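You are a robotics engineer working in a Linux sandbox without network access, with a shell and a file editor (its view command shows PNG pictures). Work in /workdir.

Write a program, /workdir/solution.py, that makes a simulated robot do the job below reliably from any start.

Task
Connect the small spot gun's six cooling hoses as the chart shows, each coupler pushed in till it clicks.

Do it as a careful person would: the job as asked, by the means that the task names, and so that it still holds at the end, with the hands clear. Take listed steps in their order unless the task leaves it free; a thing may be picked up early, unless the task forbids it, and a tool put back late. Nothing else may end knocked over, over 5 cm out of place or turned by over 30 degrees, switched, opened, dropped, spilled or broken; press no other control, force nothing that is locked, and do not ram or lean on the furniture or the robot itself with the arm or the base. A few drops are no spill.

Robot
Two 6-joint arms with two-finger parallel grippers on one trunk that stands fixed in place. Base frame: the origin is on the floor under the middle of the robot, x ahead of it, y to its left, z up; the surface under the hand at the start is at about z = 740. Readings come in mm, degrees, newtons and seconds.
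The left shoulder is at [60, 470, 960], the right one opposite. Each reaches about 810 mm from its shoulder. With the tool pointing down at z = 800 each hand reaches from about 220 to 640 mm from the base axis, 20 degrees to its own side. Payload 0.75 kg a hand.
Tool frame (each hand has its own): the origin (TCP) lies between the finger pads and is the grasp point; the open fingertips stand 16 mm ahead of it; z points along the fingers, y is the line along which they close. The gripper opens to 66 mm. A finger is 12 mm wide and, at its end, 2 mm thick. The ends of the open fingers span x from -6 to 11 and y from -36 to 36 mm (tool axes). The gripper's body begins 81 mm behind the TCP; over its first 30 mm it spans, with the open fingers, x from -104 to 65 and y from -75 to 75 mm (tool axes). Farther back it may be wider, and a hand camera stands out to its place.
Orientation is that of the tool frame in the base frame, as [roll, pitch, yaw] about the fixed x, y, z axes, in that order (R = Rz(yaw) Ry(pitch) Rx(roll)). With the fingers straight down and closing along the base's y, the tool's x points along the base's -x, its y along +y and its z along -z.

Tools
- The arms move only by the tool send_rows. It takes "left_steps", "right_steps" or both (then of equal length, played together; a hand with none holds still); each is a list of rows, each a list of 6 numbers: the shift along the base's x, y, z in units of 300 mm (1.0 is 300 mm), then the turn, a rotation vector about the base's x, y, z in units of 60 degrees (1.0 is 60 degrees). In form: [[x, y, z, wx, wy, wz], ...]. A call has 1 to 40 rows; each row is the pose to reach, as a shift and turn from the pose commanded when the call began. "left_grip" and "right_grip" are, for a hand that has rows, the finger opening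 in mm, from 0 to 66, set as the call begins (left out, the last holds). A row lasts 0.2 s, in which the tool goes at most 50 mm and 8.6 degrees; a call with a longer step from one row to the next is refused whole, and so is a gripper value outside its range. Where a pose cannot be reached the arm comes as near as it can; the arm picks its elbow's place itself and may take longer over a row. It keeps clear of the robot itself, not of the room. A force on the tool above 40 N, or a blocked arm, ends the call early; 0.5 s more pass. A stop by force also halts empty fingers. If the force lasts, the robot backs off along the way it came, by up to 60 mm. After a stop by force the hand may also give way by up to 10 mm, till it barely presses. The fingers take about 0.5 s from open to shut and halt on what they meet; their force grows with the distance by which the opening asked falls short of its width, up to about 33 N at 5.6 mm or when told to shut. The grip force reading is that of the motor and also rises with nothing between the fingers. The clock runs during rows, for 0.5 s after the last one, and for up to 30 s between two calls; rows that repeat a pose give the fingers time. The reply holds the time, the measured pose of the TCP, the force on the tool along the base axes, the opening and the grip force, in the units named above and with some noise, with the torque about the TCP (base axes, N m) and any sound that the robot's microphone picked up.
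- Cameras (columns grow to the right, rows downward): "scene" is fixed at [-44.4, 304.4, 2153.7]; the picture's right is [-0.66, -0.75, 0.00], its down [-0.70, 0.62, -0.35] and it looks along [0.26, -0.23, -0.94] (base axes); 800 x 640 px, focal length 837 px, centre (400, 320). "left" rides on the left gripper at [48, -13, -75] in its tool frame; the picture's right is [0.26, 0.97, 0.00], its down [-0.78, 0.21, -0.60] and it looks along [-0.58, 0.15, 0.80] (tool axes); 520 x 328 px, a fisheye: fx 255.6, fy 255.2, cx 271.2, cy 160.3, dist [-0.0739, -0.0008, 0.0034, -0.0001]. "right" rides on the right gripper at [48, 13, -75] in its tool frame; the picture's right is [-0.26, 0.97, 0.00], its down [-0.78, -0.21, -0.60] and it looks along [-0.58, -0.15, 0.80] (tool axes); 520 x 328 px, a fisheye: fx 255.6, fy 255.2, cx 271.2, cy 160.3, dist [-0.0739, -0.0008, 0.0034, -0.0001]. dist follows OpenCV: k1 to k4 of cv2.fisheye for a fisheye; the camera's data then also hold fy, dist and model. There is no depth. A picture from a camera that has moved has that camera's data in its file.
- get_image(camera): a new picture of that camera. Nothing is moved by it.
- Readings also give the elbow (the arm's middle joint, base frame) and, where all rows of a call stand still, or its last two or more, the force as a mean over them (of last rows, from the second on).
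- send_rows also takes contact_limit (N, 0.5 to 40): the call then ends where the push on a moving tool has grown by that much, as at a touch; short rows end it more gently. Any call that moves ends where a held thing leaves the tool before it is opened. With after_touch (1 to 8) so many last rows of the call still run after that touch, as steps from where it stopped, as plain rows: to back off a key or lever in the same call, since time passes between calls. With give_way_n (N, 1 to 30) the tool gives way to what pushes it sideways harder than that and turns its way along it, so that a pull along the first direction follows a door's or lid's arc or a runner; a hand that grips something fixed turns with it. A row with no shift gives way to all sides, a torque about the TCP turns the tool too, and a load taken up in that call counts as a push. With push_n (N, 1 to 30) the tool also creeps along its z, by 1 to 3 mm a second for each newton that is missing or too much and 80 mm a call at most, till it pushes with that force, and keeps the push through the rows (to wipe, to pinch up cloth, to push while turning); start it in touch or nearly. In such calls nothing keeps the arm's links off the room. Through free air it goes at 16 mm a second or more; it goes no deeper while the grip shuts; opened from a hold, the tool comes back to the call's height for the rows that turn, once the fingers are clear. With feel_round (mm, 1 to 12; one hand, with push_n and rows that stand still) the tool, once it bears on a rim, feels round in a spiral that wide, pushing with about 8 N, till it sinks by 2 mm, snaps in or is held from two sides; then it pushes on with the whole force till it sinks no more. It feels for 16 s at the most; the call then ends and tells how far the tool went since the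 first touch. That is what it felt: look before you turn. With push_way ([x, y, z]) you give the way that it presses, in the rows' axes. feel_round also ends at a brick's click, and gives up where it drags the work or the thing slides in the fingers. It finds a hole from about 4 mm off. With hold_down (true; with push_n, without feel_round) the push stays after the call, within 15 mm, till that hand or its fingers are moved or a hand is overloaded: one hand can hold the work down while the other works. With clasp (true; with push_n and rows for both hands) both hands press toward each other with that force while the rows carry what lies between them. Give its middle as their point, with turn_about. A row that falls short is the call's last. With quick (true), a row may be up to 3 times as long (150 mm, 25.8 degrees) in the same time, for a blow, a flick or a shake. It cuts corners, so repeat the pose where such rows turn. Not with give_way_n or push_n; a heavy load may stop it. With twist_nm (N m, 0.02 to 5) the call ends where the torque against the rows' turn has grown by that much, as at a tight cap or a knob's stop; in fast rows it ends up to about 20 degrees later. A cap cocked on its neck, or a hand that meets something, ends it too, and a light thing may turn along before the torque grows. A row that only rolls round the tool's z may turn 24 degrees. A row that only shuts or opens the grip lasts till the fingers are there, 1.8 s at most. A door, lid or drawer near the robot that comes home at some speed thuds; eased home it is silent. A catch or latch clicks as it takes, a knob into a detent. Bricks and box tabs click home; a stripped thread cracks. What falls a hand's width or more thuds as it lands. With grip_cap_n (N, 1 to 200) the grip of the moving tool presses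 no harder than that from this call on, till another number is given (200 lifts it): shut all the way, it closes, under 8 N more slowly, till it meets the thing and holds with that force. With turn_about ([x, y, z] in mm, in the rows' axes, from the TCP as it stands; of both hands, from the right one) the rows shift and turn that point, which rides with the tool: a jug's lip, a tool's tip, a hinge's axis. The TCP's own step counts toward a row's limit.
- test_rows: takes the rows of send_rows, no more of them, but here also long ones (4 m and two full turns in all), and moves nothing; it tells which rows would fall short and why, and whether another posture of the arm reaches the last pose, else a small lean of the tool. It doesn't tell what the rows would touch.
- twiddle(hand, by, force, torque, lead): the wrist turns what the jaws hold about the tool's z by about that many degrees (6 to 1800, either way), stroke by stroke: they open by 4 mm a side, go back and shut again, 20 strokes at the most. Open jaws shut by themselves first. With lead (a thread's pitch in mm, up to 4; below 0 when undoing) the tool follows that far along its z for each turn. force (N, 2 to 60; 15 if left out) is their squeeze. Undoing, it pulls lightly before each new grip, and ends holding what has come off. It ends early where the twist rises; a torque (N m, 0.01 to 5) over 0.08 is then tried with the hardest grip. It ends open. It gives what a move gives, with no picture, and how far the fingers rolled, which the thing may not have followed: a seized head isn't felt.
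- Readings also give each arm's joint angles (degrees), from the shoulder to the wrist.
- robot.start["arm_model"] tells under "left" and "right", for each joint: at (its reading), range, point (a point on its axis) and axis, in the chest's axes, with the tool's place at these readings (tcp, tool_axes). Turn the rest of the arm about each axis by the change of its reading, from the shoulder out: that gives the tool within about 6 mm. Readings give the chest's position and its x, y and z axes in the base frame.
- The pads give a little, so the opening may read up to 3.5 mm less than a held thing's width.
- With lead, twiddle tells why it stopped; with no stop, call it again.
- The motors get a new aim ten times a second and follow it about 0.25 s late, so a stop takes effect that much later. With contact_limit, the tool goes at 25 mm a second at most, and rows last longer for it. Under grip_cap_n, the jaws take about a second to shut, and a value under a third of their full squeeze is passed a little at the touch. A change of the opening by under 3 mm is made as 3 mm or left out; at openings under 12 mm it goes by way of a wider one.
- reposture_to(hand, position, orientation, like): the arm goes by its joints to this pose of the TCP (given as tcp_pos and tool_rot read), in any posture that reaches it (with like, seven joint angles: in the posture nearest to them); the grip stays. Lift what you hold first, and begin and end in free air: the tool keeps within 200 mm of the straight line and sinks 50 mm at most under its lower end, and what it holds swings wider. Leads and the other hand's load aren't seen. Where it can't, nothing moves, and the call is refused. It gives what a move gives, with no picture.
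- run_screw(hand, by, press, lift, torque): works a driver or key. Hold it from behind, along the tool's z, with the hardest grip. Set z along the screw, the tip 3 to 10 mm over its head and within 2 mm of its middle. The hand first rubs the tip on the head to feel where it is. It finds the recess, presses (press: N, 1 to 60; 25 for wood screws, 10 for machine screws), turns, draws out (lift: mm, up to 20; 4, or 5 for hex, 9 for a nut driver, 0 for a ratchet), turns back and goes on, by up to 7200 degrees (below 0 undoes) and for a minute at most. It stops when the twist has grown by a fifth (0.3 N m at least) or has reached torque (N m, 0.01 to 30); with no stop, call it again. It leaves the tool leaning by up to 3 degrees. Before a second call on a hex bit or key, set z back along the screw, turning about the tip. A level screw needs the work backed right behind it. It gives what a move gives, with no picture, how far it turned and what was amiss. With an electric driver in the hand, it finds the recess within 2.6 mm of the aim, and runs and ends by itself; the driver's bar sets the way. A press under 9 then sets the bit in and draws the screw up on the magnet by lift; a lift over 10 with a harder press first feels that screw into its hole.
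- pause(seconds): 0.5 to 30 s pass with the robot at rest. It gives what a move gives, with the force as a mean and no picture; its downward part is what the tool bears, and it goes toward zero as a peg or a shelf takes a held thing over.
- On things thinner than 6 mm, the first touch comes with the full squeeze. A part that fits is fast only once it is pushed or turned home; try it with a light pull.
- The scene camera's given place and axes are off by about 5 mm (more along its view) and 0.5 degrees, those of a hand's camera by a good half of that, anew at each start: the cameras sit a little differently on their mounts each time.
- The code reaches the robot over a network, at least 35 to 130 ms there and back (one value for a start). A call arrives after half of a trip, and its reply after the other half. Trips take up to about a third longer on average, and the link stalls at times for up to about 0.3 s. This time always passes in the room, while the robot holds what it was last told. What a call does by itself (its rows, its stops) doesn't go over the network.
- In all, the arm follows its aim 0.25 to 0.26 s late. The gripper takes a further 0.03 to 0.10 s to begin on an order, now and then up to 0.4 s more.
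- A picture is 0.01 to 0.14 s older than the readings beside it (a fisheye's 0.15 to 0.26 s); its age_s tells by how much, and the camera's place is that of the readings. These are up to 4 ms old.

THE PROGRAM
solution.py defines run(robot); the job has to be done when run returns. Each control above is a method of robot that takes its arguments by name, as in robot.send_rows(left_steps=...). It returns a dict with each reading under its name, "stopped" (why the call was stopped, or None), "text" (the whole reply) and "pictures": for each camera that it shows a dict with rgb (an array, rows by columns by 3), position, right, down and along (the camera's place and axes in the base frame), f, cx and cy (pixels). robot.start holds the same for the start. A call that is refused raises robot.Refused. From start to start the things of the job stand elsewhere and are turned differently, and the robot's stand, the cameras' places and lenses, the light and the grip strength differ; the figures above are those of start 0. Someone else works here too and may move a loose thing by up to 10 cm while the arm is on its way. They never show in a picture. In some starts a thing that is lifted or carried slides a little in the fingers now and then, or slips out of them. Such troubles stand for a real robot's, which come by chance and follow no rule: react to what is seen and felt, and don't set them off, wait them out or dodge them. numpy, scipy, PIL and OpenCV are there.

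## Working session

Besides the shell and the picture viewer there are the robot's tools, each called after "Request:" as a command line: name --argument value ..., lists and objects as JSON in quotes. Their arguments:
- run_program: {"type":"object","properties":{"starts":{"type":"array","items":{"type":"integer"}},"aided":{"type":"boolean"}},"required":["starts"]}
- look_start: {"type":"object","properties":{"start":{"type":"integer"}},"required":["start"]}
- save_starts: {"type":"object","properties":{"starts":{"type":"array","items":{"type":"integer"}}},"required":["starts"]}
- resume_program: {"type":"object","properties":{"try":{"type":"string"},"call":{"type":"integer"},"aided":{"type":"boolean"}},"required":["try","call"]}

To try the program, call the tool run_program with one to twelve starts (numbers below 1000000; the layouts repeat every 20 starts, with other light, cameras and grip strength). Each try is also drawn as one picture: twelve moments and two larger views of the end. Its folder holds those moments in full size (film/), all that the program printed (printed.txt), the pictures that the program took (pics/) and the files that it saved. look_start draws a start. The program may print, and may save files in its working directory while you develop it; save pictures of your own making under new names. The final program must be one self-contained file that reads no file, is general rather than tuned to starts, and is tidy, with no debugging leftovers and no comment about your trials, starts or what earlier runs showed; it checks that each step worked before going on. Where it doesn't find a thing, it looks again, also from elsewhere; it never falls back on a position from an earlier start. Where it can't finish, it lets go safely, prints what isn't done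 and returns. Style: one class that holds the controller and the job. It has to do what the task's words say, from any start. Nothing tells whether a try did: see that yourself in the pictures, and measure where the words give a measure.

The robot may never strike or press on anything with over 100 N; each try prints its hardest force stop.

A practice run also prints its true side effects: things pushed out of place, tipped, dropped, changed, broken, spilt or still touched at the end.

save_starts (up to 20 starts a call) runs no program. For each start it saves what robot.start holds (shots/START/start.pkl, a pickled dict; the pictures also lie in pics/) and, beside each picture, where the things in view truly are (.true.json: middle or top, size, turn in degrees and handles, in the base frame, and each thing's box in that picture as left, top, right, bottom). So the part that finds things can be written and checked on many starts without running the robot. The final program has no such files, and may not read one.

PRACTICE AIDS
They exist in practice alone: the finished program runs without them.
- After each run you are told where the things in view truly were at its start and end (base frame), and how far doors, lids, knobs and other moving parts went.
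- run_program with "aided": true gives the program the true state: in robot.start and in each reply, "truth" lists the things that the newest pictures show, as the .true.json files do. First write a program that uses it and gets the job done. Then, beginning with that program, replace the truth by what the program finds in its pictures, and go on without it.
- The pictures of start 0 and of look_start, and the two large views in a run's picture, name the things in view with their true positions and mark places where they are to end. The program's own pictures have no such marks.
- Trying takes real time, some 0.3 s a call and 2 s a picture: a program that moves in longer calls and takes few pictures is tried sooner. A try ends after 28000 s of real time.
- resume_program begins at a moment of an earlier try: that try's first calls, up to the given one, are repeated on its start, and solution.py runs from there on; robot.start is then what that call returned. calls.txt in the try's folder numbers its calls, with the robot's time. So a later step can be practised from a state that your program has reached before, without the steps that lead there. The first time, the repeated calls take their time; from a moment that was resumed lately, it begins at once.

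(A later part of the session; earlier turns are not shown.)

```bash
cd /workdir && sed -n 420,860p main.py
```

```text
def hose_height(distance):
    """Height of a hose at that distance from a seated coupler."""
    k = min(max(distance, 0) / 170, 1)
    return SOCKET_Z - (SOCKET_Z - HOSE_Z) * k * k * (3 - 2 * k)


def follow(pic, colour, end):
    """The likeliest courses of a hose from one of its ends, as a tree of places; the last is the best at full length."""
    turns = np.array([-22, -13, -7, -3, 0, 3, 7, 13, 22])
    at, yaw = apply(end.pose, [-STUB * EX]), bearing(-end.pose[None, :3, 0])
    cost, bend = np.zeros(1), np.zeros(1)
    steps, earlier = [(at, yaw, cost, [0], [-1])], 0
    for length in range(TRACE_STEP, HOSE_LENGTH, TRACE_STEP):
        z, count = hose_height(length if end.socket else np.inf), len(at)
        parent, change = np.repeat(np.arange(count), len(turns)), np.tile(turns, count)
        yaw = yaw[parent] + change
        at = at[parent] + heading(yaw) * np.sqrt(TRACE_STEP ** 2 - (z - at[0, 2]) ** 2)
        at[:, 2] = z
        cut = seen(pic, colour, at + np.array([-7, -2.2, 2.2, 7])[:, None, None] * heading(yaw + 90))
        ridge = (cut[1] + cut[2]) / 4 + np.maximum(cut[1] - cut[0], cut[2] - cut[3]) / 2
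        misfit = 1 - np.maximum(ridge, .5 * seen(pic, 'over ' + colour, at))
        cost = cost[parent] + 2 * misfit ** 2 + (change / 16) ** 2 + ((change - bend[parent]) / 12) ** 2
        width = 900 if length < .6 * HOSE_LENGTH else 200 if length + TRACE_STEP < HOSE_LENGTH else 1
        alive = cheapest(np.column_stack([at[:, :2] / 1.5, yaw / 4]), cost)[:width]
        at, yaw, cost, bend = at[alive], yaw[alive], cost[alive], .6 * bend[parent[alive]] + .4 * change[alive]
        steps.append((at, yaw, cost, [length] * len(alive), earlier + parent[alive]))
        earlier += count
    at, yaw, cost, length, parent = map(np.concatenate, zip(*steps))
    return Trail(at, yaw, cost, length, parent, cheapest(np.column_stack([at[:, :2] / 4, length / 10]), cost))


def cheapest(cells, costs):
    """The index of the cheapest item in each cell of a unit grid, in the order of their costs."""
    order = np.argsort(costs)
    return order[np.sort(np.unique(cells[order].astype(int) @ [1, 10 ** 4, 10 ** 8], return_index=True)[1])]


def course(trail, i):
    """The points that lead to a trail's i-th place."""
    chain = [i]
    while trail.parent[chain[-1]] >= 0:
        chain.append(trail.parent[chain[-1]])
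    return trail.at[chain[::-1]]


def join(ahead, back, slack, kinked):
    """Cost and points of the best hose of about the right length in which the courses from two ends meet.

    A hose that rears up looks shorter than it is, and kinked.
    """
    def marks(trail, facing, reach):
        rows = trail.sparse if kinked else np.flatnonzero(abs(trail.length - HOSE_LENGTH / 2) <= reach)
        return rows, np.column_stack([trail.at[rows, :2] / 2.5, facing * 6 * (not kinked) * heading(trail.yaw[rows]),
                                      facing * (trail.length[rows] - HOSE_LENGTH / 2 + 15 * kinked) / slack])

    (i, asked), (j, offered) = marks(ahead, 1, TRACE_STEP / 2), marks(back, -1, 3 * slack + TRACE_STEP)
    gaps, nearest = KDTree(np.c_[offered, np.sqrt(back.cost[j])]).query(np.c_[asked, 0 * i], distance_upper_bound=12)
    costs = ahead.cost[i] + gaps ** 2 + 18 * kinked
    best = costs.argmin()
    return costs[best], np.vstack([course(ahead, i[best]), course(back, j[nearest[best] % len(j)])[-2::-1]])


def possible_hoses(pic, colour, ends, plugged, known):
    """Hoses between any two ends or from one alone, best first: cost, the ends' numbers, and the hose.

    A hose is the likelier for lying where one of the known hoses lay, and for joining the sockets that it should.
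    """
    trails, options = [follow(pic, colour, end) for end in ends], []
    for i, j in itertools.combinations_with_replacement(range(len(ends)), 2):
        if i == j:
            misfit, path = trails[i].cost[-1] + 6, course(trails[i], -1)
        else:
            slack = 5 + 6 * (bool(ends[i].socket) + bool(ends[j].socket))
            misfit, path = min(join(trails[i], trails[j], slack, False), join(trails[i], trails[j], 25, True),
                               key=itemgetter(0))
        if misfit < np.inf:
            joined = sorted({i, j})
            hose = hose_from(colour, [ends[k] for k in joined], path, misfit)
            stayed = any(norm(hose.shape - old.shape[::way], axis=1).max() < 18 for old in known for way in (1, -1))
            merit = sum(30 * (ends[k].score - .4) for k in joined) + 5 * stayed - 12 * astray(hose, plugged)
            options.append((misfit - merit, joined, hose))
    DEBUG_TRACE(ends, sorted(options, key=itemgetter(0)))  #D
    return sorted(options, key=itemgetter(0))[:40]


def trace_hoses(pic, colour, gun, plugged, known):
    """The likeliest ways to read the picture as the hoses of that colour, best first: cost and hoses.

    A good reading accounts for all seated couplers and for all that has the colour, and for nothing twice.
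    """
    seated = [End(socket_pose(gun, name) @ pose(SEATED * EX), 1, name) for name in plugged if COLOUR[name] == colour]
    options = possible_hoses(pic, colour, seated + find_couplers(pic, colour, seated), plugged, known)
    shapes = [hose.shape for *_, hose in options]
    spots = apply(gun, lattice(np.arange(TABLE_EDGE_X, 40, 4), np.arange(-560, TABLE_EDGE_Y, 4), [HOSE_Z - SOCKET_Z]))
    spots = pixels(pic, spots[seen(pic, colour, spots) > .6])
    gaps = np.array([KDTree(pixels(pic, resample(shape, 200))).query(spots)[0] for shape in shapes] + [99 + spots[:, 0]])
    marks = [resample(shape, 2 * LINKS)[:, :2] for shape in shapes]
    shared = np.array([(KDTree(resample(shape, 200)[:, :2]).query(marks)[0] < 4).sum(1) for shape in shapes])
    readings = []
    for count in range(len(CHART[colour]) + 1):
        for chosen in itertools.combinations(range(len(options)), count):
            used = [j for k in chosen for j in options[k][1]]
            if len(set(used)) == len(used):
                unexplained = gaps[[*chosen, -1]].min(0) > 6.5
                twice = sum(.5 * shared[pair] + 3 * excess(shared[pair], 24) for pair in itertools.combinations(chosen, 2))
                missing = 30 * (len(CHART[colour]) - count) + 100 * len(set(range(len(seated))) - set(used))
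                hoses = [options[k][2]._replace(doubt=options[k][2].doubt + .3 * (gaps[k][unexplained] < 16).sum())
                         for k in chosen]
                readings.append((sum(options[k][0] for k in chosen) + .3 * unexplained.sum() + twice + missing, hoses))
    return sorted(readings, key=itemgetter(0))[:30]


def covers(pic, upper, lower):
    """How surely one hose lies across another (0 to 1): where they cross, the upper one keeps its colour."""
    def roughness(hose, other):
        line = resample(hose.shape, 250)
        near = KDTree(resample(other.shape, 250)[:, :2]).query(line[1:, :2])[0] < 7
        lanes = line + np.array([-2, 0, 2])[:, None, None] * heading(bearing(np.gradient(line, axis=0)) + 90)
        colours = sample(pic['rgb'].astype(np.float32), pixels(pic, lanes))
        return norm(np.diff(colours, axis=1), axis=-1).mean(0)[near].sum()

    a, b = roughness(upper, lower), roughness(lower, upper)
    return np.clip(4 * (b - a) / (a + b + 1), 0, 1)


def occupied(pic, gun, name):
    """Whether a coupler is seen in that socket."""
    body = apply(socket_pose(gun, name), lattice((-26, -22, -18, -14), (-5, 0, 5), [0]))
    return seen(pic, COLOUR[name], body).mean() > .3


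# The hand cameras' view

def register(scene, pic, centre, offset):
    """The offset from the scene picture's frame to a hand picture's around a point, and how well they match."""
    def patch(picture, middle, reach):
        spots = middle + lattice(span(reach, 2), span(reach, 2), [0])
        shown = in_picture(picture, pixels(picture, spots)) * (1 - seen(picture, 'dark', spots))
        maps = np.stack([seen(picture, name, spots) for name in ('red', 'blue', 'brass')] + [shown], -1)
        return cv2.GaussianBlur(maps.reshape(reach + 1, reach + 1, 4).astype(np.float32), (0, 0), 1.3)

    def overlay(a, b):
        return cv2.matchTemplate(np.ascontiguousarray(a), np.ascontiguousarray(b), cv2.TM_CCORR)

    near, far = patch(pic, centre + offset, 84), patch(scene, centre, 60)
    bell = np.exp(-.5 * (span(60, 2) / 30) ** 2).astype(np.float32)
    weighted = far[..., :3] * np.outer(bell, bell)[..., None]
    match = 2 * overlay(near[..., :3], weighted) / (
        overlay((near[..., :3] ** 2).sum(-1), np.outer(bell, bell))
        + overlay(near[..., 3], (far[..., :3] * weighted).sum(-1)) + 15)
    shifts = lattice(span(24, 2), span(24, 2), [0])
    best = (match.ravel() - (norm(shifts, axis=1) / 60) ** 2).argmax()
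    return offset + shifts[best], match.ravel()[best]


def coupler_surface(eye, targets, margin=0):
    """What of a coupler the rays from eye through the targets meet first (the coupler's frame)."""
    d = targets - eye
    a, b = np.maximum((d[:, 1:] ** 2).sum(1), 1e-12), d[:, 1:] @ eye[1:]
    forward = np.where(abs(d[:, 0]) < 1e-9, 1e-9, d[:, 0])
    nearest, met = np.full(len(d), np.inf), np.full(len(d), NOTHING)
    for start, stop, radius, surface in COUPLER:
        square = b * b - a * (eye[1:] @ eye[1:] - (radius + margin) ** 2)
        root = np.sqrt(np.maximum(square, 0))
        faces = np.array([start - margin - eye[0], stop + margin - eye[0]])[:, None] / forward
        enter, leave = np.maximum((-b - root) / a, faces.min(0)), np.minimum((-b + root) / a, faces.max(0))
        hit = (square > 0) & (enter < leave) & (enter < nearest)
        nearest[hit], met[hit] = enter[hit], surface
    return met


def radial(angle):
    return np.roll(heading(angle), 1, -1)


def flanks(eye, start, stop, radius):
    """Points on the two outlines of a cylinder along x, as seen from eye."""
    facing, spread = bearing(eye[1:]), np.degrees(np.arccos(min(radius / norm(eye[1:]), 1)))
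    along = np.arange(start + 1, stop - .5, 1.5)[:, None] * EX
    return np.vstack([along + radius * radial(facing + side * spread) for side in (-1, 1)])


def coupler_edges(eye, colour):
    sides = np.vstack([flanks(eye, *part[:3]) for part in COUPLER[1:]])
    rims = np.vstack([s * EX + radius * radial(np.linspace(0, 360, int(radius * 4.5), endpoint=False)) for s, radius in
                      ((-25, 4.5), (-25, 5.6), (-15, 5.6), (-15, 8.5), (7, 8.5), (14, 8.5), (28.5, 3.8))])
    points, along = np.vstack([sides, rims]), np.vstack([np.tile(EX, (len(sides), 1)), unit(np.cross(EX, rims))])
    across = unit(np.cross(along, points - eye))
    met = [coupler_surface(eye, points + k * across) for k in (-.9, -.15, .15, .9)]
    tint, brass = ((met[2] == surface) * 1 - (met[1] == surface) for surface in (TINT, BRASS))
    side = np.where(tint != 0, tint, brass)
    keep = (met[0] == met[1]) & (met[2] == met[3]) & (side != 0)
    return Edges(points[keep], along[keep], (across * side[:, None])[keep], np.where(tint != 0, colour, 'brass')[keep])


def hose_edges(eye, colour):
    points = flanks(eye, -14, 14, 4.1)
    return Edges(points, np.tile(EX, (len(points), 1)), points * [0, -1, -1], np.full(len(points), colour))


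def finger_edges(opening):
    rows = [((a + k * (b - a) + opening / 2 * EY) * mirror, unit(b - a) * mirror, np.multiply(out, mirror), 'light')
            for mirror in ([1, 1, 1], [1, -1, 1])
            for a, b, out, count in ((FINGER_TIP, FINGER_RIDGE, [1, 0, 1], 10), (FINGER_TIP, FINGER_HEEL, [0, -1, 1], 6),
                                     (FINGER_HEEL, FINGER_BACK, [-1, -1, 0], 10))
            for k in np.linspace(.15, .85, count)]
    return Edges(*map(np.array, zip(*rows)))


def socket_edges(name, plugged, reach):
    """Outlines of the labels and of the empty bores within reach of a socket, in that socket's frame."""
    rows = []
    for other, y in SOCKET_Y.items():
        centre = (y - SOCKET_Y[name]) * EY
        if norm(centre) <= reach:
            if other not in plugged:
                rows += [(centre + BORE_RADIUS * out, np.cross(EX, out), out, 'brass')
                         for out in radial(np.arange(0, 360, 18))]
            rows += [(centre + LABEL + side * half * out + k * run, run, -side * out, COLOUR[other])
                     for out, run, half, length in ((EY, EZ, 12, 8), (EZ, EY, 10, 10))
                     for side in (-1, 1) for k in np.linspace(-length, length, 7)]
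    return Edges(*map(np.array, zip(*rows)))


def edge_pixels(pic, T, edges):
    """Pixels of the edge points, and the normals there toward the brighter side."""
    uv = pixels(pic, apply(T, edges.points))
    normal = unit(pixels(pic, apply(T, edges.points + .1 * edges.along)) - uv)[:, ::-1] * [1, -1]
    side = ((pixels(pic, apply(T, edges.points + .1 * edges.brighter)) - uv) * normal).sum(1)
    return uv, normal * np.sign(side)[:, None]


def edge_rises(pic, edges, uv, normal, blur):
    """How much each edge's channel rises across it, with the edges at the pixels uv (..., edges, 2)."""
    rises = np.zeros(uv.shape[:-1], np.float32)
    for name in set(edges.channels):
        if (name, blur) not in pic:
            channel = pic['rgb'].astype(np.float32) @ np.float32(CHANNELS[name])
            pic[name, blur] = cv2.GaussianBlur(excess(channel, 0) if blur > 1 else channel, (0, 0), blur)
        these = edges.channels == name
        at, step = uv[..., these, :], max(blur, 1) * normal[these]
        rises[..., these] = sample(pic[name, blur], at + step) - sample(pic[name, blur], at - step)
    return rises * in_picture(pic, uv)


def search(pic, T, edges, doubt):
    """The pose near T, by random trials, at which the edges fit best; doubt is T's error along and about its axes."""
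    rng, moves = np.random.default_rng(0), np.zeros((1, 6))
    edges = Edges(*(part[::1 + len(part) // 110] for part in edges))
    normal = edge_pixels(pic, T, edges)[1]
    for spread, blur, count in ((1, 4, 4000), (.35, 2.5, 1500), (.15, 1.5, 1000)):
        moves = rng.choice(moves, count) + spread * rng.normal(size=(count, 6)) * doubt
        points = edges.points @ turn(moves[:, 3:]).transpose(0, 2, 1) + moves[:, None, :3]
        score = np.tanh(edge_rises(pic, edges, pixels(pic, apply(T, points)), normal, blur) / 40).sum(1)
        moves = moves[np.argsort(.3 * ((moves / doubt) ** 2).sum(1) - score)[:30]]
    return T @ pose(moves[0, :3], turn(moves[0, 3:]))


def fit(pic, guess, outline, doubt):
    """A thing's pose near the guess, its edges, and how well the picture bears out each of them (0 to 1)."""
    doubt = np.array(doubt, float)
    T = search(pic, guess, outline(guess), doubt)
    for reach in (4, 3, 2, 1.5, 1.5):
        edges = outline(T)
        uv, normal = edge_pixels(pic, T, edges)
        offsets = span(reach + .5, .25)
        rises = edge_rises(pic, edges, uv + offsets[:, None, None] * normal, normal, .7)
        peak = np.clip(rises.argmax(0), 1, len(offsets) - 2)
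        a, b, c = (rises[peak + k, np.arange(len(uv))] for k in (-1, 0, 1))
        found = offsets[peak] + .25 * np.clip((a - c) / np.minimum(2 * (a - 2 * b + c), -1e-3), -.5, .5)
        weight = np.clip((b - 6) / 14, 0, 1) * (peak == rises.argmax(0))
        nudged = (pixels(pic, apply(T @ pose(e[:3], turn(e[3:])), edges.points)) for e in .01 * np.eye(6))
        J = np.column_stack([((moved - uv) * normal).sum(1) / .01 for moved in nudged])
        off, step = np.r_[(inv(guess) @ T)[:3, 3], rotvec(inv(guess) @ T)], np.zeros(6)
        for scale in (reach, reach / 2, reach / 3, reach / 3):
            w = weight / (1 + ((found - J @ step) / scale) ** 2) ** 2
            step = np.linalg.solve(J.T @ (J * w[:, None]) + np.diag(doubt ** -2), J.T @ (w * found) - off / doubt ** 2)
        T = T @ pose(step[:3], turn(step[3:]))
    return T, edges, weight * (abs(found - J @ step) < .9)


def fit_thing(pic, guess, colour, on_hose, doubt):
    """Pose of a coupler or of a stretch of hose, and the share of its outline that is seen."""
    edges_from = hose_edges if on_hose else coupler_edges
    T, edges, support = fit(pic, guess, lambda T: edges_from(apply(inv(T), pic['position']), colour), doubt)
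    DEBUG_FIT(pic, T, edges, support)  #D
    return T, support.mean()


def fit_socket(pic, guess, name, plugged, coupler, doubt, reach=170):
    """Pose of a socket, seen past the held coupler (if any), and the number of edge points that bear it out."""
    edges = socket_edges(name, plugged, reach)

    def outline(T):
        shown = in_picture(pic, pixels(pic, apply(T, edges.points)))
        if coupler is not None:
            points = apply(inv(coupler) @ T, edges.points)
            shown &= coupler_surface(apply(inv(coupler), pic['position']), points, 1) == NOTHING
        return Edges(*(part[shown] for part in edges))

    T, used, support = fit(pic, guess, outline, doubt)
    DEBUG_FIT(pic, T, used, support)  #D
    return T, support.sum()


class HoseFitter:
    """Controls the arms and does the job."""

    def __init__(self, robot):
        self.robot, self.reading = robot, robot.start
        chest = np.array(robot.start['chest position'])
        self.shoulder = {hand: chest + robot.start['arm_model'][hand]['point'][1] for hand in HANDS}
        self.command = {hand: self.read_pose(hand) for hand in HANDS}
        self.side = {hand: np.zeros(6) for hand in HANDS}  # where each joint stands in its dead band, -1 to 1
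        self.skew = {hand: pose() for hand in HANDS}  # from the tool's axes as they are read to the true ones
        self.camera_shift = {hand: np.zeros(3) for hand in HANDS}  # in the tool's frame
        self.offset = {hand: np.zeros(3) for hand in HANDS}  # from the scene camera's frame to the hand's
        self.gun_offset, self.gun_skew = {}, {}  # offset and skew as last seen at the sockets
        self.gun = self.scene = None
        self.hoses, self.plugged, self.clicked = [], [], set()
        self.snapped = False
        self.failures, self.shifts = [], 0  # since the last coupler went in
        self.rng = np.random.default_rng(0)

    # Moving

    def read_pose(self, hand):
        angles = self.reading[hand + '_tool_rot']
        return pose(self.reading[hand + '_tcp_pos'], Rot.from_euler('xyz', angles, degrees=True).as_matrix())

    def tool(self, hand):
        return self.read_pose(hand) @ self.skew[hand]

    def joints(self, hand, tool):
        return joints_at(self.shoulder[hand], tool @ inv(self.skew[hand]))

    def sag(self, hand):
        """How far each joint's command lies ahead of the joint, friction apart."""
        lead = joints_at(self.shoulder[hand], self.command[hand]) - self.joints(hand, self.tool(hand))
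        return wrap(lead) - self.side[hand] * DEAD_BAND

    def send(self, hand, poses, opening=None, **options):
        """Commands the poses as rows; tells whether they all ran."""
        if opening is not None:
            options[hand + '_grip'] = opening
        for first in range(0, len(poses), 40):
            rows, origin = poses[first:first + 40], self.command[hand]
            steps = np.hstack([(rows - origin)[:, :3, 3] / 300, rotvec(rows @ inv(origin)) / 60])
            try:
                self.reading = self.robot.send_rows(**{hand + '_steps': steps.tolist()}, **options)
            except self.robot.Refused as refusal:
                print('REFUSED', refusal)  #D
                return False
            self.command[hand] = rows[-1]
            self.snapped |= 'snap' in self.reading['text']
            DEBUG_SEND(self, hand)  #D
            if self.reading['stopped'] or 'out of reach' in self.reading['text']:
                self.command[hand], self.side[hand] = self.read_pose(hand), np.zeros(6)
                return False
        return True

    def go(self, hand, *poses, opening=None, gain=1, stride=28):
        """Moves the tool through the poses, leading each joint across the dead band of its friction."""
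        start = previous = self.joints(hand, self.tool(hand))
        side, sag, aims = self.side[hand], self.sag(hand), []
        for q in self.joints(hand, route(self.shoulder[hand], [self.tool(hand), *poses], stride)):
            side = side + (np.sign(q - previous) - side) * np.minimum(abs(q - previous) / .1, 1)
            kept = np.exp(-(abs(q - start).max() / 30) ** 2)
            aims.append(start + gain * (q - start) + kept * sag + side * DEAD_BAND)
            previous = q
        self.side[hand] = side
        return self.send(hand, tool_at(self.shoulder[hand], np.array(aims + aims[-1:] * (1 + (len(aims) > 3)))), opening)

    def grip(self, hand, opening, **options):
        self.send(hand, np.array([self.command[hand]] * 2), opening, **options)
        return self.reading[hand + '_width']

    def press(self, hand, tool, held, sag, force):
        """Aims at that pose of the tool and pushes with that force along the axis of the held coupler."""
        shoulder, coupler, q = self.shoulder[hand], tool @ inv(held), self.joints(hand, tool)
        nudged = tool_at(shoulder, q + .01 * np.eye(6)) @ self.skew[hand] @ inv(held)
        levers = (inv(coupler) @ nudged)[:, 0, 3] / np.radians(.01) / 1000
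        self.side[hand] = np.sign(force) * np.tanh((self.joints(hand, coupler @ pose(3 * EX) @ held) - q) / .1)
        goal = tool_at(shoulder, q + sag + self.side[hand] * DEAD_BAND + np.degrees(force * levers / STIFFNESS))
        return self.send(hand, np.array([*route(shoulder, [self.command[hand], goal], 48 if force else 12), goal]))

    def parking(self, hand):
        return pose(self.shoulder[hand] * [1, 1.15, 1] + [140, 0, 90], np.diag([-1, 1, -1]))

    def park(self, hand):
        """Withdraws the hand. If a hose holds it back, it goes down again, opens wider and turns out of the hose."""
        low = self.tool(hand)
        for twist in (0, 25, -25, 0):
            if self.go(hand, raised(self.tool(hand), TRAVEL_Z), self.parking(hand)):
                break
            self.go(hand, low, pose(low[:3, 3], turn(twist * EZ) @ low[:3, :3]), opening=LOOK_OPENING)

    def let_go(self, hand):
        self.grip(hand, GRASP_OPENING - 1)
        self.go(hand, self.tool(hand) @ pose(-40 * EZ), stride=15)

    # Looking

    def picture(self, camera):
        pic = dict(self.robot.get_image(camera=camera)['pictures'][camera])
        pic['position'] = np.array(pic['position'], float)
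        if camera in HANDS:
            fix = self.tool(camera) @ pose(self.camera_shift[camera]) @ inv(self.read_pose(camera))
            pic.update({axis: fix[:3, :3] @ pic[axis] for axis in ('right', 'down', 'along')})
            pic['position'] = apply(fix, pic['position'])
        return pic

    def true_up(self, hand, name, socket):
        """Turns the tool's axes so that a socket that the hand has seen is square with the gun; returns that socket."""
        tool = self.tool(hand)
        fix = pose(tool[:3, 3], self.gun[:3, :3] @ socket[:3, :3].T) @ pose(-tool[:3, 3])
        self.skew[hand] = self.gun_skew[hand] = inv(self.read_pose(hand)) @ fix @ tool
        self.gun_offset[hand] = (fix @ socket - socket_pose(self.gun, name))[:3, 3]
        return fix @ socket

    def locate_gun(self):
        for _ in range(3):
            gun, score = find_gun(self.picture('scene'))
            print('gun', gun[:3, 3], bearing(gun[:3, 0]), score)  #D
            if score > .4:
                self.gun = gun
                return True
        return False

    def calibrate(self, hand):
        """Finds the camera's true place by the fingertips, and the gun as this hand sees it."""
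        frames = []
        for name in ('B1A' if hand == 'left' else 'CD6'):
            socket = socket_pose(self.gun, name)
            view = socket @ pose([-95, 0, 35]) @ holding(20)
            for place in (pose(-60 * EX) @ raised(view, TRAVEL_Z), raised(view, TRAVEL_Z), view):
                self.go(hand, place, opening=66)
                self.grip(hand, 66)
                pic, tool = self.picture(hand), self.tool(hand)
                frames.append(pic['rgb'])
            edges = finger_edges(self.reading[hand + '_width'])
```

```bash
cd /workdir && sed -n 860,1400p main.py
```

```text
            edges = finger_edges(self.reading[hand + '_width'])
            silhouette = dict(pic, rgb=np.maximum.reduce(frames))
            fingers, _, support = fit(silhouette, tool, lambda T: edges, [2.5, 2.5, 3.5, .01, .01, .01])
            DEBUG_FIT(silhouette, fingers, edges, support)  #D
            print(hand, 'fingers', apply(inv(tool), fingers[:3, 3]), support.mean().round(2))  #D
            if support.mean() < .6:
                continue
            self.camera_shift[hand] -= apply(inv(tool), fingers[:3, 3])
            pic['position'] += (tool - fingers)[:3, 3]
            found, count = fit_socket(pic, socket, name, self.plugged, None, [10, 10, 8, 3, 3, 4])
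            print(hand, 'socket', (found - socket)[:3, 3], rotvec(found), count.round())  #D
            if count > 70:
                self.true_up(hand, name, found)
                self.offset[hand] = self.gun_offset[hand]
                return True
        return False

    def survey(self):
        """Traces all hoses in a new picture of the scene. A free end that may be another hose's counts as unseen."""
        self.scene = self.picture('scene')
        blank_gun(self.scene, self.gun)
        self.plugged = [name for name in self.plugged if occupied(self.scene, self.gun, name)]
        self.clicked &= set(self.plugged)
        known, self.hoses = self.hoses, []
        for colour in CHART:
            readings = trace_hoses(self.scene, colour, self.gun, self.plugged, known)
            least, hoses = readings[0]
            for hose in hoses:
                seat, end = hose.ends
                rivals = [other for cost, others in readings if cost < least + 6 for other in others
                          if seat.socket and other.ends[0].socket == seat.socket]
                if any(norm(other.shape[-1] - hose.shape[-1]) > 15 for other in rivals):
                    end = end._replace(score=0)
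                self.hoses.append(hose._replace(ends=[seat, end]))
            DEBUG_READINGS(self, colour, readings)  #D

    # Planning

    def posture(self, hand, tools):
        """The joint angles that will bring the tool to these poses."""
        return joints_at(self.shoulder[hand], tools @ inv(self.gun_skew[hand]))

    def clearances(self, tools):
        """How clear the gripper stays of the gun with its seated couplers, and of the deck, on its way to these poses."""
        hover = hovering(tools)
        points = np.concatenate([gripper_points(tools, GRASP_OPENING), gripper_points(hover, LOOK_OPENING),
                                 gripper_points(pose(35 * EZ) @ hover, LOOK_OPENING)], -2)
        seats = [((-55, 0), (SOCKET_Y[name] - 8, SOCKET_Y[name] + 8), (-8, 8)) for name in self.plugged]
        return (box_distance(apply(inv(self.gun), points), GUN_BOXES + seats).min(-1),
                box_distance(points + np.mean(list(self.offset.values()), 0), [DECK]).min(-1))

    def pick_costs(self, tools, crowd):
        """What it costs each hand to come down to these poses."""
        gun, deck = self.clearances(tools)
        costs = excess(12, gun) + 10 * excess(2, gun) + .6 * excess(10, deck) + 10 * excess(0, deck)
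        fingers = gripper_points(tools, GRASP_OPENING - 3)[..., :45, :]
        gaps = crowd.query(fingers, distance_upper_bound=10)[0].reshape(costs.shape + (5, 9)).min(-1)
        costs = costs + np.minimum(excess(9, gaps) / 6, 1) @ [16, 7, 3, 3, 3]
        high = raised(hovering(tools), TRAVEL_Z)
        costs = np.stack([costs + np.maximum(strain(self.posture(hand, tools)), strain(self.posture(hand, high)))
                          for hand in HANDS], -1)
        return costs + self.misgivings(tools[..., :2, 3] + FINGER_TIP[2] * tools[..., :2, 2])

    def misgivings(self, places):
        """What it costs each hand to try again where a plan has failed."""
        return sum((norm(places - place[:2], axis=-1) < 24)[..., None] * [22 if other == hand else 12 for other in HANDS]
                   for hand, place in self.failures)

    def grip_costs(self, grips):
        """Upright grips are preferred; after failures, chance varies the choice."""
        tilts, leans, _ = np.transpose(grips)
        return .1 * abs(tilts - 20) + .01 * leans ** 2 + self.rng.random(len(grips)) * 4 * min(len(self.failures), 3)

    def approach(self, name, roll):
        """Poses of a coupler above and before its socket, and pressed home."""
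        places = [[-TIP - 24, 0, CARRY_Z - SOCKET_Z], [-TIP - 24, 0, 14], [SEATED + 8, 0, 0]]
        return socket_pose(self.gun, name) @ pose(places) @ rolled(roll)

    def arrival(self, hand, name, tilt):
        """Cost and roll of a hand's best way to work at a socket; rolling toward its shoulder lengthens its reach."""
        outward = 1 if hand == 'left' else -1
        hemmed = any(SOCKET_Y[other] - SOCKET_Y[name] == 36 * outward for other in self.plugged)
        rolls = np.array([0, 8, 16] + [24] * (not hemmed)) * -outward
        q = self.posture(hand, np.array([self.approach(name, roll) for roll in rolls]) @ holding(tilt))
        costs = strain(q).max(1) + .3 * excess(52, q[:, -1, 2]) + (.3 if hemmed else .12) * abs(rolls)
        return costs.min(), rolls[costs.argmin()]

    def plug_costs(self, couplers, yaws, names, grips, crowd):
        """What it costs to plug lying couplers, by coupler, grip, hand and socket; yaws are their windings."""
        tools = taking(couplers, grips)
        coiled = np.stack([abs(tool_yaw(self.shoulder[hand], tools) - yaws[..., None]) > 180 for hand in HANDS], -1)
        arrivals = [[[self.arrival(hand, name, grip[0])[0] for name in names] for hand in HANDS] for grip in grips]
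        return (self.pick_costs(tools, crowd) + 45 * coiled + self.grip_costs(grips)[:, None])[..., None] + arrivals

    def outlook(self, shapes, seat, names, crowd):
        """How hard the last end of each foreseen shape will be to plug, allowing for errors of foresight."""
        errors = np.array([[14, 14, 10], [-14, 14, -10], [14, -14, -10], [-14, -14, 10]])
        yaws = winding(shapes, seat, names[0])[:, None] + errors[:, 2]
        couplers = level_pose(shapes[:, None, -1] + errors * [1, 1, 0], yaws)
        costs = self.plug_costs(couplers, yaws, names, [(20, lean, 0) for lean in (0, -18, 18)], crowd)
        return 25 * np.log1p(costs.min((2, 3, 4)) / 25).mean(1)

    def disorder(self, shapes):
        """Cost of foreseen shapes that are sharply bent or stray from the table before the gun."""
        x, y, _ = np.moveaxis(apply(inv(self.gun), shapes), -1, 0)
        stray = excess(TABLE_EDGE_X + 20, x.min(1)) + excess(y.max(1), TABLE_EDGE_Y - 10) + excess(-520, y.min(1))
        return .3 * stray + 15 * excess((np.radians(np.diff(link_yaws(shapes))) ** 2).sum(1), 1)

    def grasp(self, hand, hose, thing, on_hose, grip, crowd):
        """How to take a thing, draw it clear of the gun and of a hose that covers its tip, and lift it."""
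        covered = not on_hose and crowd.query(apply(thing, [18 * EX, TIP * EX]))[0].min() < 9
        x, back = apply(inv(self.gun), thing[:3, 3])[0], pose(-35 * covered * EX)
        leaning = thing @ rolled(grip[1])
        way_out = [leaning @ pose(10 * EZ), pose(-excess(x, -45) * EX + 12 * EZ) @ leaning @ back,
                   raised(pose(-excess(x, -70) * EX) @ thing @ back, CARRY_Z)]
        return Grasp(hand, hose.colour, leaning, on_hose, holding(*grip, on_hose), np.array(way_out), None)

    def plug_plans(self, hose, names, crowd):
        """Plans that plug a hose's last end, the cheapest first.

        A first end should leave the second easy to plug, and should rather pull the hose than push it into a heap.
        """
        other, end = hose.ends
        yaw = winding(hose.shape, other.socket, names[0])
        costs = self.plug_costs(end.pose, np.array(yaw), names, PLUG_GRIPS, crowd)
        costs += 150 * excess(.6, end.score) + 25 * (not other.score) + 4 * excess(hose.doubt, 22)
        for k, name in enumerate([] if other.socket else names):
            out = self.grasp(None, hose, end.pose, False, PLUG_GRIPS[0], crowd).way_out[-1]
            places = [end.pose, out, *socket_pose(self.gun, name) @ pose([(SEATED - 38) * EX, SEATED * EX])]
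            ways = np.array([[[*T[:2, 3], spin]] for T, spin in zip(places, (0, 0, -yaw, -yaw))])
            shapes = dragged(hose, [LINKS], ways, False)[:, ::-1]
            costs[..., k] += (np.minimum(self.outlook(shapes, name, [PARTNER[name]], crowd), 25) + self.disorder(shapes)
                              + .5 * excess(290, norm((places[-1] - other.pose)[:2, 3])))
        for i in np.argsort(costs, None)[:20]:
            g, h, k = np.unravel_index(i, costs.shape)
            yield Plan(costs[g, h, k], self.grasp(HANDS[h], hose, end.pose, False, PLUG_GRIPS[g], crowd), names[k],
                       self.arrival(HANDS[h], names[k], PLUG_GRIPS[g][0])[1])

    def shift_plans(self, hose, names, crowd, trials=1200):
        """Plans that take a hose somewhere and lay it so that its last end can be plugged, the cheapest first."""
        seat, end = hose.ends[0].socket, hose.ends[1]
        places = np.r_[2:LINKS - 1, LINKS]
        things = np.array([*level_pose(hose.shape[2:-2], bearing(hose.shape[3:-1] - hose.shape[1:-3])), end.pose])
        tools = np.array([*taking(things[:-1], SHIFT_GRIPS, True), taking(end.pose, SHIFT_GRIPS)])
        x, y, z = apply(inv(self.gun), things[:, :3, 3]).T
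        unsure = 200 * ((x < TABLE_EDGE_X + 3) | (y > TABLE_EDGE_Y + 8) | (z > LYING_Z + 2 - SOCKET_Z))
        unsure[-1] += 60 * (end.score < .4)
        picks = self.pick_costs(tools, crowd) + self.grip_costs(SHIFT_GRIPS)[:, None] + unsure[:, None, None]
        odds = np.exp((picks.min() - picks) / 8 + (picks.min(1, keepdims=True) - picks) / 3)
        odds[-1] *= 4
        p, g, h = np.unravel_index(self.rng.choice(odds.size, trials, p=odds.ravel() / odds.sum()), odds.shape)

        moves = self.rng.normal(size=(trials, 3)) * [70, 80, 35]
        goals = level_pose(things[p, :3, 3] + moves * [1, 1, 0], bearing(things[p, :3, 0]) + moves[:, 2])
        laying = goals @ np.array([holding(tilt, 0, flip) for tilt, _, flip in SHIFT_GRIPS])[g]
        shoulders = np.array([self.shoulder[hand] for hand in HANDS])[h]
        spins = tool_yaw(shoulders, laying) - tool_yaw(shoulders, tools[p, g])
        taut = excess(norm(goals[:, :3, 3] - hose.shape[0], axis=1), .9 * places[p] * HOSE_LENGTH / 18) * bool(seat)
        costs = (picks[p, g, h] + .5 * self.pick_costs(laying, crowd)[np.arange(trials), h] + 2 * taut
                 + 200 * (abs(spins - moves[:, 2]) > 90) + .03 * norm(moves, axis=1))

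        good = np.argsort(costs)[:trials // 2]
        start = things[p[good], :3, 3] * [1, 1, 0]
        ways = np.array([start, start - excess(x[p[good], None], -70) * EX, start + moves[good]])
        shapes = dragged(hose, places[p[good]], ways, True)
        moved = norm(shapes[:, -1] - hose.shape[-1], axis=1)
        costs = (costs[good] + self.outlook(shapes, seat, names, crowd) + self.disorder(shapes) + .02 * moved
                 + excess(50, moved) * (.3 + 2 * excess(.6, end.score)))
        for i, cost in zip(good[np.argsort(costs)], np.sort(costs)[:20]):
            grasp = self.grasp(HANDS[h[i]], hose, things[p[i]], places[p[i]] < LINKS, SHIFT_GRIPS[g[i]], crowd)
            yield Plan(cost, grasp, None, goals[i])

    def unplug_plans(self, hose, crowd):
        """Plans that pull out a hose's first end and lay it so far off that a free second end is drawn along."""
        end, other = hose.ends
        spots = apply(self.gun, lattice(np.arange(-230, -100, 40), np.arange(-480, 300, 30), [LYING_Z - SOCKET_Z]))
        away = spots - other.pose[:3, 3]
        goals = level_pose(spots, np.clip(bearing(away), -50, 50))
        misses = abs(norm(away, axis=1) - (.7 if other.socket else 1.25) * HOSE_LENGTH)
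        layings = self.pick_costs(goals @ holding(20), crowd) + .15 * misses[:, None] + 8 * self.rng.random((len(spots), 2))
        arrivals, rolls = np.transpose([self.arrival(hand, end.socket, 20) for hand in HANDS])
        costs = .5 * layings + arrivals + 20 * bool(other.score) + self.misgivings(end.pose[:2, 3])
        for i in np.argsort(costs, None)[:20]:
            g, h = np.unravel_index(i, costs.shape)
            way_out = self.approach(end.socket, rolls[h])[1::-1]
            grasp = Grasp(HANDS[h], hose.colour, end.pose @ rolled(rolls[h]), False, holding(20), way_out, end.socket)
            yield Plan(costs[g, h], grasp, None, goals[g])

    def feasible(self, plan):
        grasp = plan.grasp
        tool = grasp.thing @ grasp.held
        onward = self.approach(plan.socket, plan.goal) if plan.socket else [raised(plan.goal, CARRY_Z), plan.goal]
        way = [self.parking(grasp.hand), raised(hovering(tool), TRAVEL_Z), hovering(tool), tool,
               *np.concatenate([grasp.way_out, onward]) @ grasp.held]
        q = self.posture(grasp.hand, route(self.shoulder[grasp.hand], way))
        on_table = np.array([tool] * (not grasp.seat) + way[-1:] * (not plan.socket))
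        return (((JOINT_RANGE[0] < q) & (q < JOINT_RANGE[1])).all() and abs(np.diff(q, axis=0)).max() < 40
                and np.min(self.clearances(on_table)) > 0)

    def turn_of(self, hose, others):
        """A cost that sets the order of loose hoses: first those on top and near the gun, which loops would cover."""
        gaps = np.maximum(-apply(inv(self.gun), hose.shape)[:, 0], 0)
        burden = sum(covers(self.scene, other, hose) for other in others if not other.ends[1].socket)
        return np.interp(gaps, (0, 45, 130, 300), (0, 100, 170, 205)).mean() + 45 * burden

    def choices(self, hose):
        """What can be done with a hose, as pairs of a fixed cost and plans that are only made when they are asked for.

        A mistake is undone first. Next comes a hose that is half done; it is taken out again if it makes no headway.
        """
        others = [other for other in self.hoses if other is not hose]
        crowd, (seat, last) = crowd_of(others), (end.socket for end in hose.ends)
        pairs = [pair for pair in CHART[hose.colour] if not set(pair) & set(self.plugged)]
        faulty = [way for way in (hose, reverse(hose))
                  if way.ends[0].socket and (astray(way, self.plugged) or way.ends[0].socket not in self.clicked)]
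        if faulty:
            yield from ((-300, self.unplug_plans(way, crowd)) for way in faulty)
        elif seat and not last:
            yield -100, self.plug_plans(hose, [PARTNER[seat]], crowd)
            yield -80 + 8 * self.shifts, self.shift_plans(hose, [PARTNER[seat]], crowd)
            yield 30 - 12 * (self.shifts + len(self.failures)), self.unplug_plans(hose, crowd)
        elif pairs and not seat:
            delay = self.turn_of(hose, others)
            for way in (hose, reverse(hose)):
                names = [pair[int(way.shape[-1, 1] < way.shape[0, 1])] for pair in pairs]
                yield delay, self.plug_plans(way, names, crowd)
                yield delay + 45 + 8 * self.shifts, self.shift_plans(way, names, crowd)
        elif seat and hose.doubt > 28 and any(COLOUR[pair[0]] == hose.colour for pair in self.missing()):
            yield 600 - hose.doubt, self.unplug_plans(hose, crowd)

    def best_plan(self):
        best = None
        for fixed, plans in sorted((choice for hose in self.hoses for choice in self.choices(hose)), key=itemgetter(0)):
            if best is None or fixed < best.cost:
                plan = next(filter(self.feasible, plans), None)
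                DEBUG_OPTION(self, fixed, plans, plan)  #D
                if plan and (best is None or fixed + plan.cost < best.cost):
                    best = plan._replace(cost=fixed + plan.cost)
        return best

    def missing(self):
        """The chart's pairs of sockets that no hose is seen to join with both couplers clicked in."""
        joined = [{end.socket for end in hose.ends} & self.clicked for hose in self.hoses]
        return [pair for pairs in CHART.values() for pair in pairs if set(pair) not in joined]

    # Handling

    def take(self, hand, tool, on_hose):
        """Comes down on a thing, narrowing the fingers so that they slip in beside it; tells how far it fell short."""
        for height, opening in ((7, None), (2, 14 if on_hose else 21), (0, None), (0, None)):
            self.go(hand, tool @ pose(-height * EZ), opening=opening, stride=10)
            miss = apply(inv(tool), self.tool(hand)[:3, 3])
            print('   at', miss, self.reading[hand + '_ft_force'])  #D
            if not height and miss[2] > -1.2 or self.reading[hand + '_ft_force'][2] > 18:
                break
        return -miss[2]

    def spot(self, grasp):
        """Goes over the thing and finds it with the hand's camera: its pose, or None. A coupler may dip its nose."""
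        hand, centre, axes = grasp.hand, grasp.thing[:3, 3], grasp.thing[:3, :3]
        self.skew[hand] = pose(rotation=turn(rotvec(self.gun_skew[hand]) * EZ))
        hover = hovering(pose(self.offset[hand]) @ grasp.thing @ grasp.held)
        if not self.go(hand, raised(hover, TRAVEL_Z), hover, opening=LOOK_OPENING):
            return None
        pic = self.picture(hand)
        offset, match = register(self.scene, pic, centre, self.offset[hand])
        doubt = [.1, 3, 3, .01, 1, 8] if grasp.on_hose else [4, 3, 5, .01, 3, 5]
        fits = [fit_thing(pic, pose(centre + offset, axes), grasp.colour, grasp.on_hose, doubt)]
        if fits[0][1] < .7 and not grasp.on_hose:
            dipped = pose(centre + offset + 7 * EZ, turn(22 * np.cross(EZ, axes[:, 0])) @ axes)
            fits.append(fit_thing(pic, dipped, grasp.colour, False, [5, 4, 5, .01, 7, 7]))
        thing, share = max(fits, key=itemgetter(1))
        clear = np.min(self.clearances(np.array([pose(centre, thing[:3, :3]) @ grasp.held]))) > -5
        print('  hover: reg', offset, round(match, 2), 'fit', thing[:3, 3] - centre, rotvec(inv(grasp.thing) @ thing), 'clear' if clear else 'TIGHT', round(share, 2))  #D
        return thing if match > .45 and share > .35 and clear else None

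    def pick(self, grasp, firmly):
        """Takes hold of a lying thing and lifts it; tells whether it is held."""
        hand, on_hose, thing = grasp.hand, grasp.on_hose, self.spot(grasp)
        if thing is None:
            return False
        self.go(hand, thing @ grasp.held @ pose(-20 * EZ), opening=GRASP_OPENING, stride=15)
        doubt = [.1, 2, 3, .01, 1, 4] if on_hose else [2, 2, 3, .01, 2, 3]
        thing, share = fit_thing(self.picture(hand), thing, grasp.colour, on_hose, doubt)
        print('  near: fit', (thing - grasp.thing)[:3, 3], rotvec(inv(grasp.thing) @ thing), round(share, 2))  #D
        if share < .35:
            return False
        self.offset[hand] = (self.offset[hand] + (thing - grasp.thing)[:3, 3]) / 2
        if self.take(hand, thing @ grasp.held, on_hose) > 4 and firmly:
            return False
        self.grip(hand, 0, grip_cap_n=15 if on_hose else 200)
        print('  width', self.reading[hand + '_width'], self.reading[hand + '_finger_force'])  #D
        if self.holds(grasp):
            shift = pose((self.tool(hand) - grasp.thing @ grasp.held)[:3, 3])
            self.go(hand, *shift @ grasp.way_out @ grasp.held, stride=15)
        return self.holds(grasp)

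    def holds(self, grasp):
        low, high = (4.6, 11) if grasp.on_hose else (12.5, 18.5)
        return low < self.reading[grasp.hand + '_width'] < high

    def lay_down(self, grasp, goal):
        """Lowers the held thing at the goal, or where it has got to if its hose doesn't let it go there."""
        hand, goal = grasp.hand, pose(self.offset[grasp.hand] + 6 * EZ) @ goal
        for height, stride in ((CARRY_Z - 30, 20), (goal[2, 3] + 12, 15), (0, 8)):
            if not self.go(hand, raised(goal, height) @ grasp.held, stride=stride):
                goal[:2, 3] = (self.tool(hand) @ inv(grasp.held))[:2, 3]

    def sight(self, grasp, name, held, doubt):
        """The tool's pose in the held coupler's frame, or None if coupler or socket aren't seen as they should be."""
        hand = grasp.hand
        pic, tool = self.picture(hand), self.tool(hand)
        play = np.array([3, 1, 3, .01, 5, 2]) * min(doubt / 3, 1)
        coupler, share = fit_thing(pic, tool @ inv(held), grasp.colour, False, play)
        socket, count = fit_socket(pic, self.socket(hand, name), name, self.plugged, coupler, [doubt] * 3 + [doubt / 4] * 3)
        slip = grasp.held @ inv(tool) @ coupler
        print('  sight: slip', slip[:3, 3], rotvec(slip), round(share, 2), 'socket', (socket - socket_pose(self.gun, name))[:3, 3], rotvec(socket), round(count), 'tip', apply(inv(socket) @ coupler, TIP * EX))  #D
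        firm = self.holds(grasp) and abs(slip[0, 3]) < 6 and abs(slip[2, 3]) < 5 and norm(rotvec(slip)) < 14
        if not firm or share < .35 or count < 25:
            return None
        self.true_up(hand, name, socket)
        return inv(coupler) @ tool

    def socket(self, hand, name):
        """A socket's pose as this hand finds it."""
        return pose(self.gun_offset[hand]) @ socket_pose(self.gun, name)

    def aim(self, hand, name, held, tip):
        """The tool's pose that lines the coupler up with the socket, its tip at that place of the socket's frame."""
        socket, axes = self.socket(hand, name), (self.tool(hand) @ inv(held))[:3, :3]
        lined_up = turn(np.degrees(np.cross(axes[:, 0], socket[:3, 0]))) @ axes
        return pose(apply(socket, tip - TIP * EX), lined_up) @ held

    def tip(self, hand, name, held):
        """Where the held coupler's tip is in the socket's frame."""
        return apply(inv(self.socket(hand, name)) @ self.tool(hand) @ inv(held), TIP * EX)

    def push_in(self, hand, name, held, aside=(0, 0, 0)):
        """Feeds the coupler into the bore in small steps, then pushes till it clicks; tells how deep its tip is."""
        tip = partial(self.tip, hand, name, held)

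        def ahead(step):
            return self.aim(hand, name, held, (tip()[0] + step) * EX + aside)

        for _ in range(12):
            if tip()[0] < 0:
                self.go(hand, ahead(3), gain=.85)
                print('   tip', tip(), self.reading[hand + '_ft_force'])  #D
        sag = self.sag(hand)
        for force, least_depth in PUSHES:
            if self.snapped or not least_depth < tip()[0] < 24:
                break
            if not self.press(hand, ahead(2.5), held, sag, force):
                sag = np.zeros(6)
            print('   press', force, tip(), self.reading[hand + '_ft_force'], 'STOP' * bool(self.reading['stopped']), 'SNAP' * self.snapped)  #D
        self.press(hand, self.tool(hand), held, sag, 0)
        return tip()[0]

    def take_seated(self, grasp, name, roll):
        """Takes hold of a coupler that sits in a socket; tells whether one is seen there."""
        hand = grasp.hand
        guess = self.socket(hand, name) @ pose((SEATED - 2) * EX) @ rolled(roll)
        self.go(hand, guess @ grasp.held @ pose(-30 * EZ), stride=12)
        coupler, share = fit_thing(self.picture(hand), guess, grasp.colour, False, [4, 3, 3, .01, 3, 3])
        print('  lodged', (inv(guess) @ coupler)[:3, 3], round(share, 2))  #D
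        if share > .35:
            self.take(hand, coupler @ grasp.held, False)
            self.grip(hand, 0, grip_cap_n=200)
            print('  width', self.reading[hand + '_width'], self.reading[hand + '_finger_force'])  #D
        return share > .35

    def push_home(self, grasp, name, roll):
        """Takes fresh holds of a coupler that sticks in its socket and pushes again; tells whether it is still there."""
        grasp = grasp._replace(held=holding(20))
        for _ in range(3):
            self.let_go(grasp.hand)
            if not self.take_seated(grasp, name, roll):
                return False
            held = self.sight(grasp, name, grasp.held, 3)
            if held is not None:
                self.push_in(grasp.hand, name, held)
            if self.snapped:
                break
        return True

    def unplug(self, grasp):
        """Pulls a coupler out of its socket and lifts it; tells whether it is held."""
        hand, name, roll = grasp.hand, grasp.seat, rotvec(inv(self.gun) @ grasp.thing)[0]
        self.skew[hand] = self.gun_skew[hand]
        hover = hovering(pose(self.gun_offset[hand]) @ grasp.thing @ grasp.held)
        if not self.go(hand, raised(hover, TRAVEL_Z), hover, opening=GRASP_OPENING):
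            return False
        guess = self.socket(hand, name)
        socket, count = fit_socket(self.picture(hand), guess, name, self.plugged, None, [6, 6, 6, 1.5, 1.5, 1.5])
        print('  seat', (socket - guess)[:3, 3], rotvec(socket), round(count))  #D
        if count < 25:
            return False
        self.true_up(hand, name, socket)
        if not self.take_seated(grasp, name, roll):
            return False
        held = self.sight(grasp, name, grasp.held, 3)
        if held is None:
            return False
        sag, start = self.sag(hand), self.tip(hand, name, held)[0]
        for force in PULLS:
            if not self.press(hand, self.aim(hand, name, held, (self.tip(hand, name, held)[0] - 2.5) * EX), held, sag, -force):
                sag = np.zeros(6)
            print('   pull', force, self.tip(hand, name, held), self.reading[hand + '_ft_force'], self.reading[hand + '_width'], 'STOP' * bool(self.reading['stopped']))  #D
            if self.tip(hand, name, held)[0] < start - 12:
                break
        self.press(hand, self.tool(hand), held, sag, 0)
        if not self.holds(grasp) or self.tip(hand, name, held)[0] > start - 10:
            return False
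        self.clicked.discard(name)
        self.go(hand, self.aim(hand, name, held, -14 * EX), *pose(self.gun_offset[hand]) @ grasp.way_out @ grasp.held,
                stride=15)
        return self.holds(grasp)

    def plug(self, grasp, name, roll):
        """Carries the held coupler to its socket and pushes it in; tells whether it sits there."""
        hand, self.snapped = grasp.hand, False
        self.skew[hand] = self.gun_skew[hand]
        self.go(hand, *pose(self.gun_offset[hand]) @ self.approach(name, roll)[:2] @ grasp.held, stride=20)
        held = self.sight(grasp, name, grasp.held, 6) if self.holds(grasp) else None
        for aside in ([0, 0, 0], [0, 0, 0], [0, 0, 0], [0, 0, 1.2], [0, 1.2, 0], [0, -1.2, 0], [0, 0, -1.2]):
            if held is None:
                break
            for gap in (19, 14):
                self.go(hand, self.aim(hand, name, held, -gap * EX), stride=12)
            held = self.sight(grasp, name, held, 2)
            if held is not None:
                depth = self.push_in(hand, name, held, aside)
                if self.snapped or depth > 8:
                    return self.snapped or self.push_home(grasp, name, roll)
                for gap in (8, 24):
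                    self.go(hand, self.aim(hand, name, held, -gap * EX), stride=6)
                held = self.sight(grasp, name, held, 4)
        return False

    def carry_out(self, plan):
        """Tells whether the plan worked."""
        grasp, name = plan.grasp, plan.socket
        if not (self.unplug(grasp) if grasp.seat else self.pick(grasp, firmly=bool(name))):
            return False
        if not name:
            self.lay_down(grasp, plan.goal)
            self.shifts, self.failures = (0, []) if grasp.seat else (self.shifts + 1, self.failures)
            return True
        if self.plug(grasp, name, plan.goal):
            self.plugged.append(name)
            self.clicked |= {name} if self.snapped else set()
            self.shifts, self.failures = 0, []
            return True
        if self.holds(grasp):
            self.go(grasp.hand, self.approach(name, plan.goal)[0] @ grasp.held, grasp.way_out[-1] @ grasp.held)
            self.lay_down(grasp, pose(-12 * EZ) @ grasp.way_out[1])
        return False

    def run(self):
        for hand in HANDS:
            self.park(hand)
        if not self.locate_gun():
            print('Nothing is connected: the gun was not found.')
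            return
        for hand in HANDS:
            ready = self.calibrate(hand)
            self.park(hand)
            if not ready:
                print(f'Nothing is connected: the {hand} hand did not see the sockets.')
                return
        self.survey()
        for _ in range(100):
            if not self.missing():
                break
            plan = self.best_plan()
            DEBUG_PLAN(self, plan)  #D
            if plan:
                if not self.carry_out(plan):
                    self.failures.append((plan.grasp.hand, plan.grasp.thing[:3, 3]))
                    print('  FAILED')  #D
                self.let_go(plan.grasp.hand)
                self.park(plan.grasp.hand)
            self.survey()
        left = ', '.join('-'.join(sorted(pair)) for pair in self.missing())
        print('Not connected: ' + left if left else 'All six hoses are connected.')


def run(robot):
    HoseFitter(robot).run()
```

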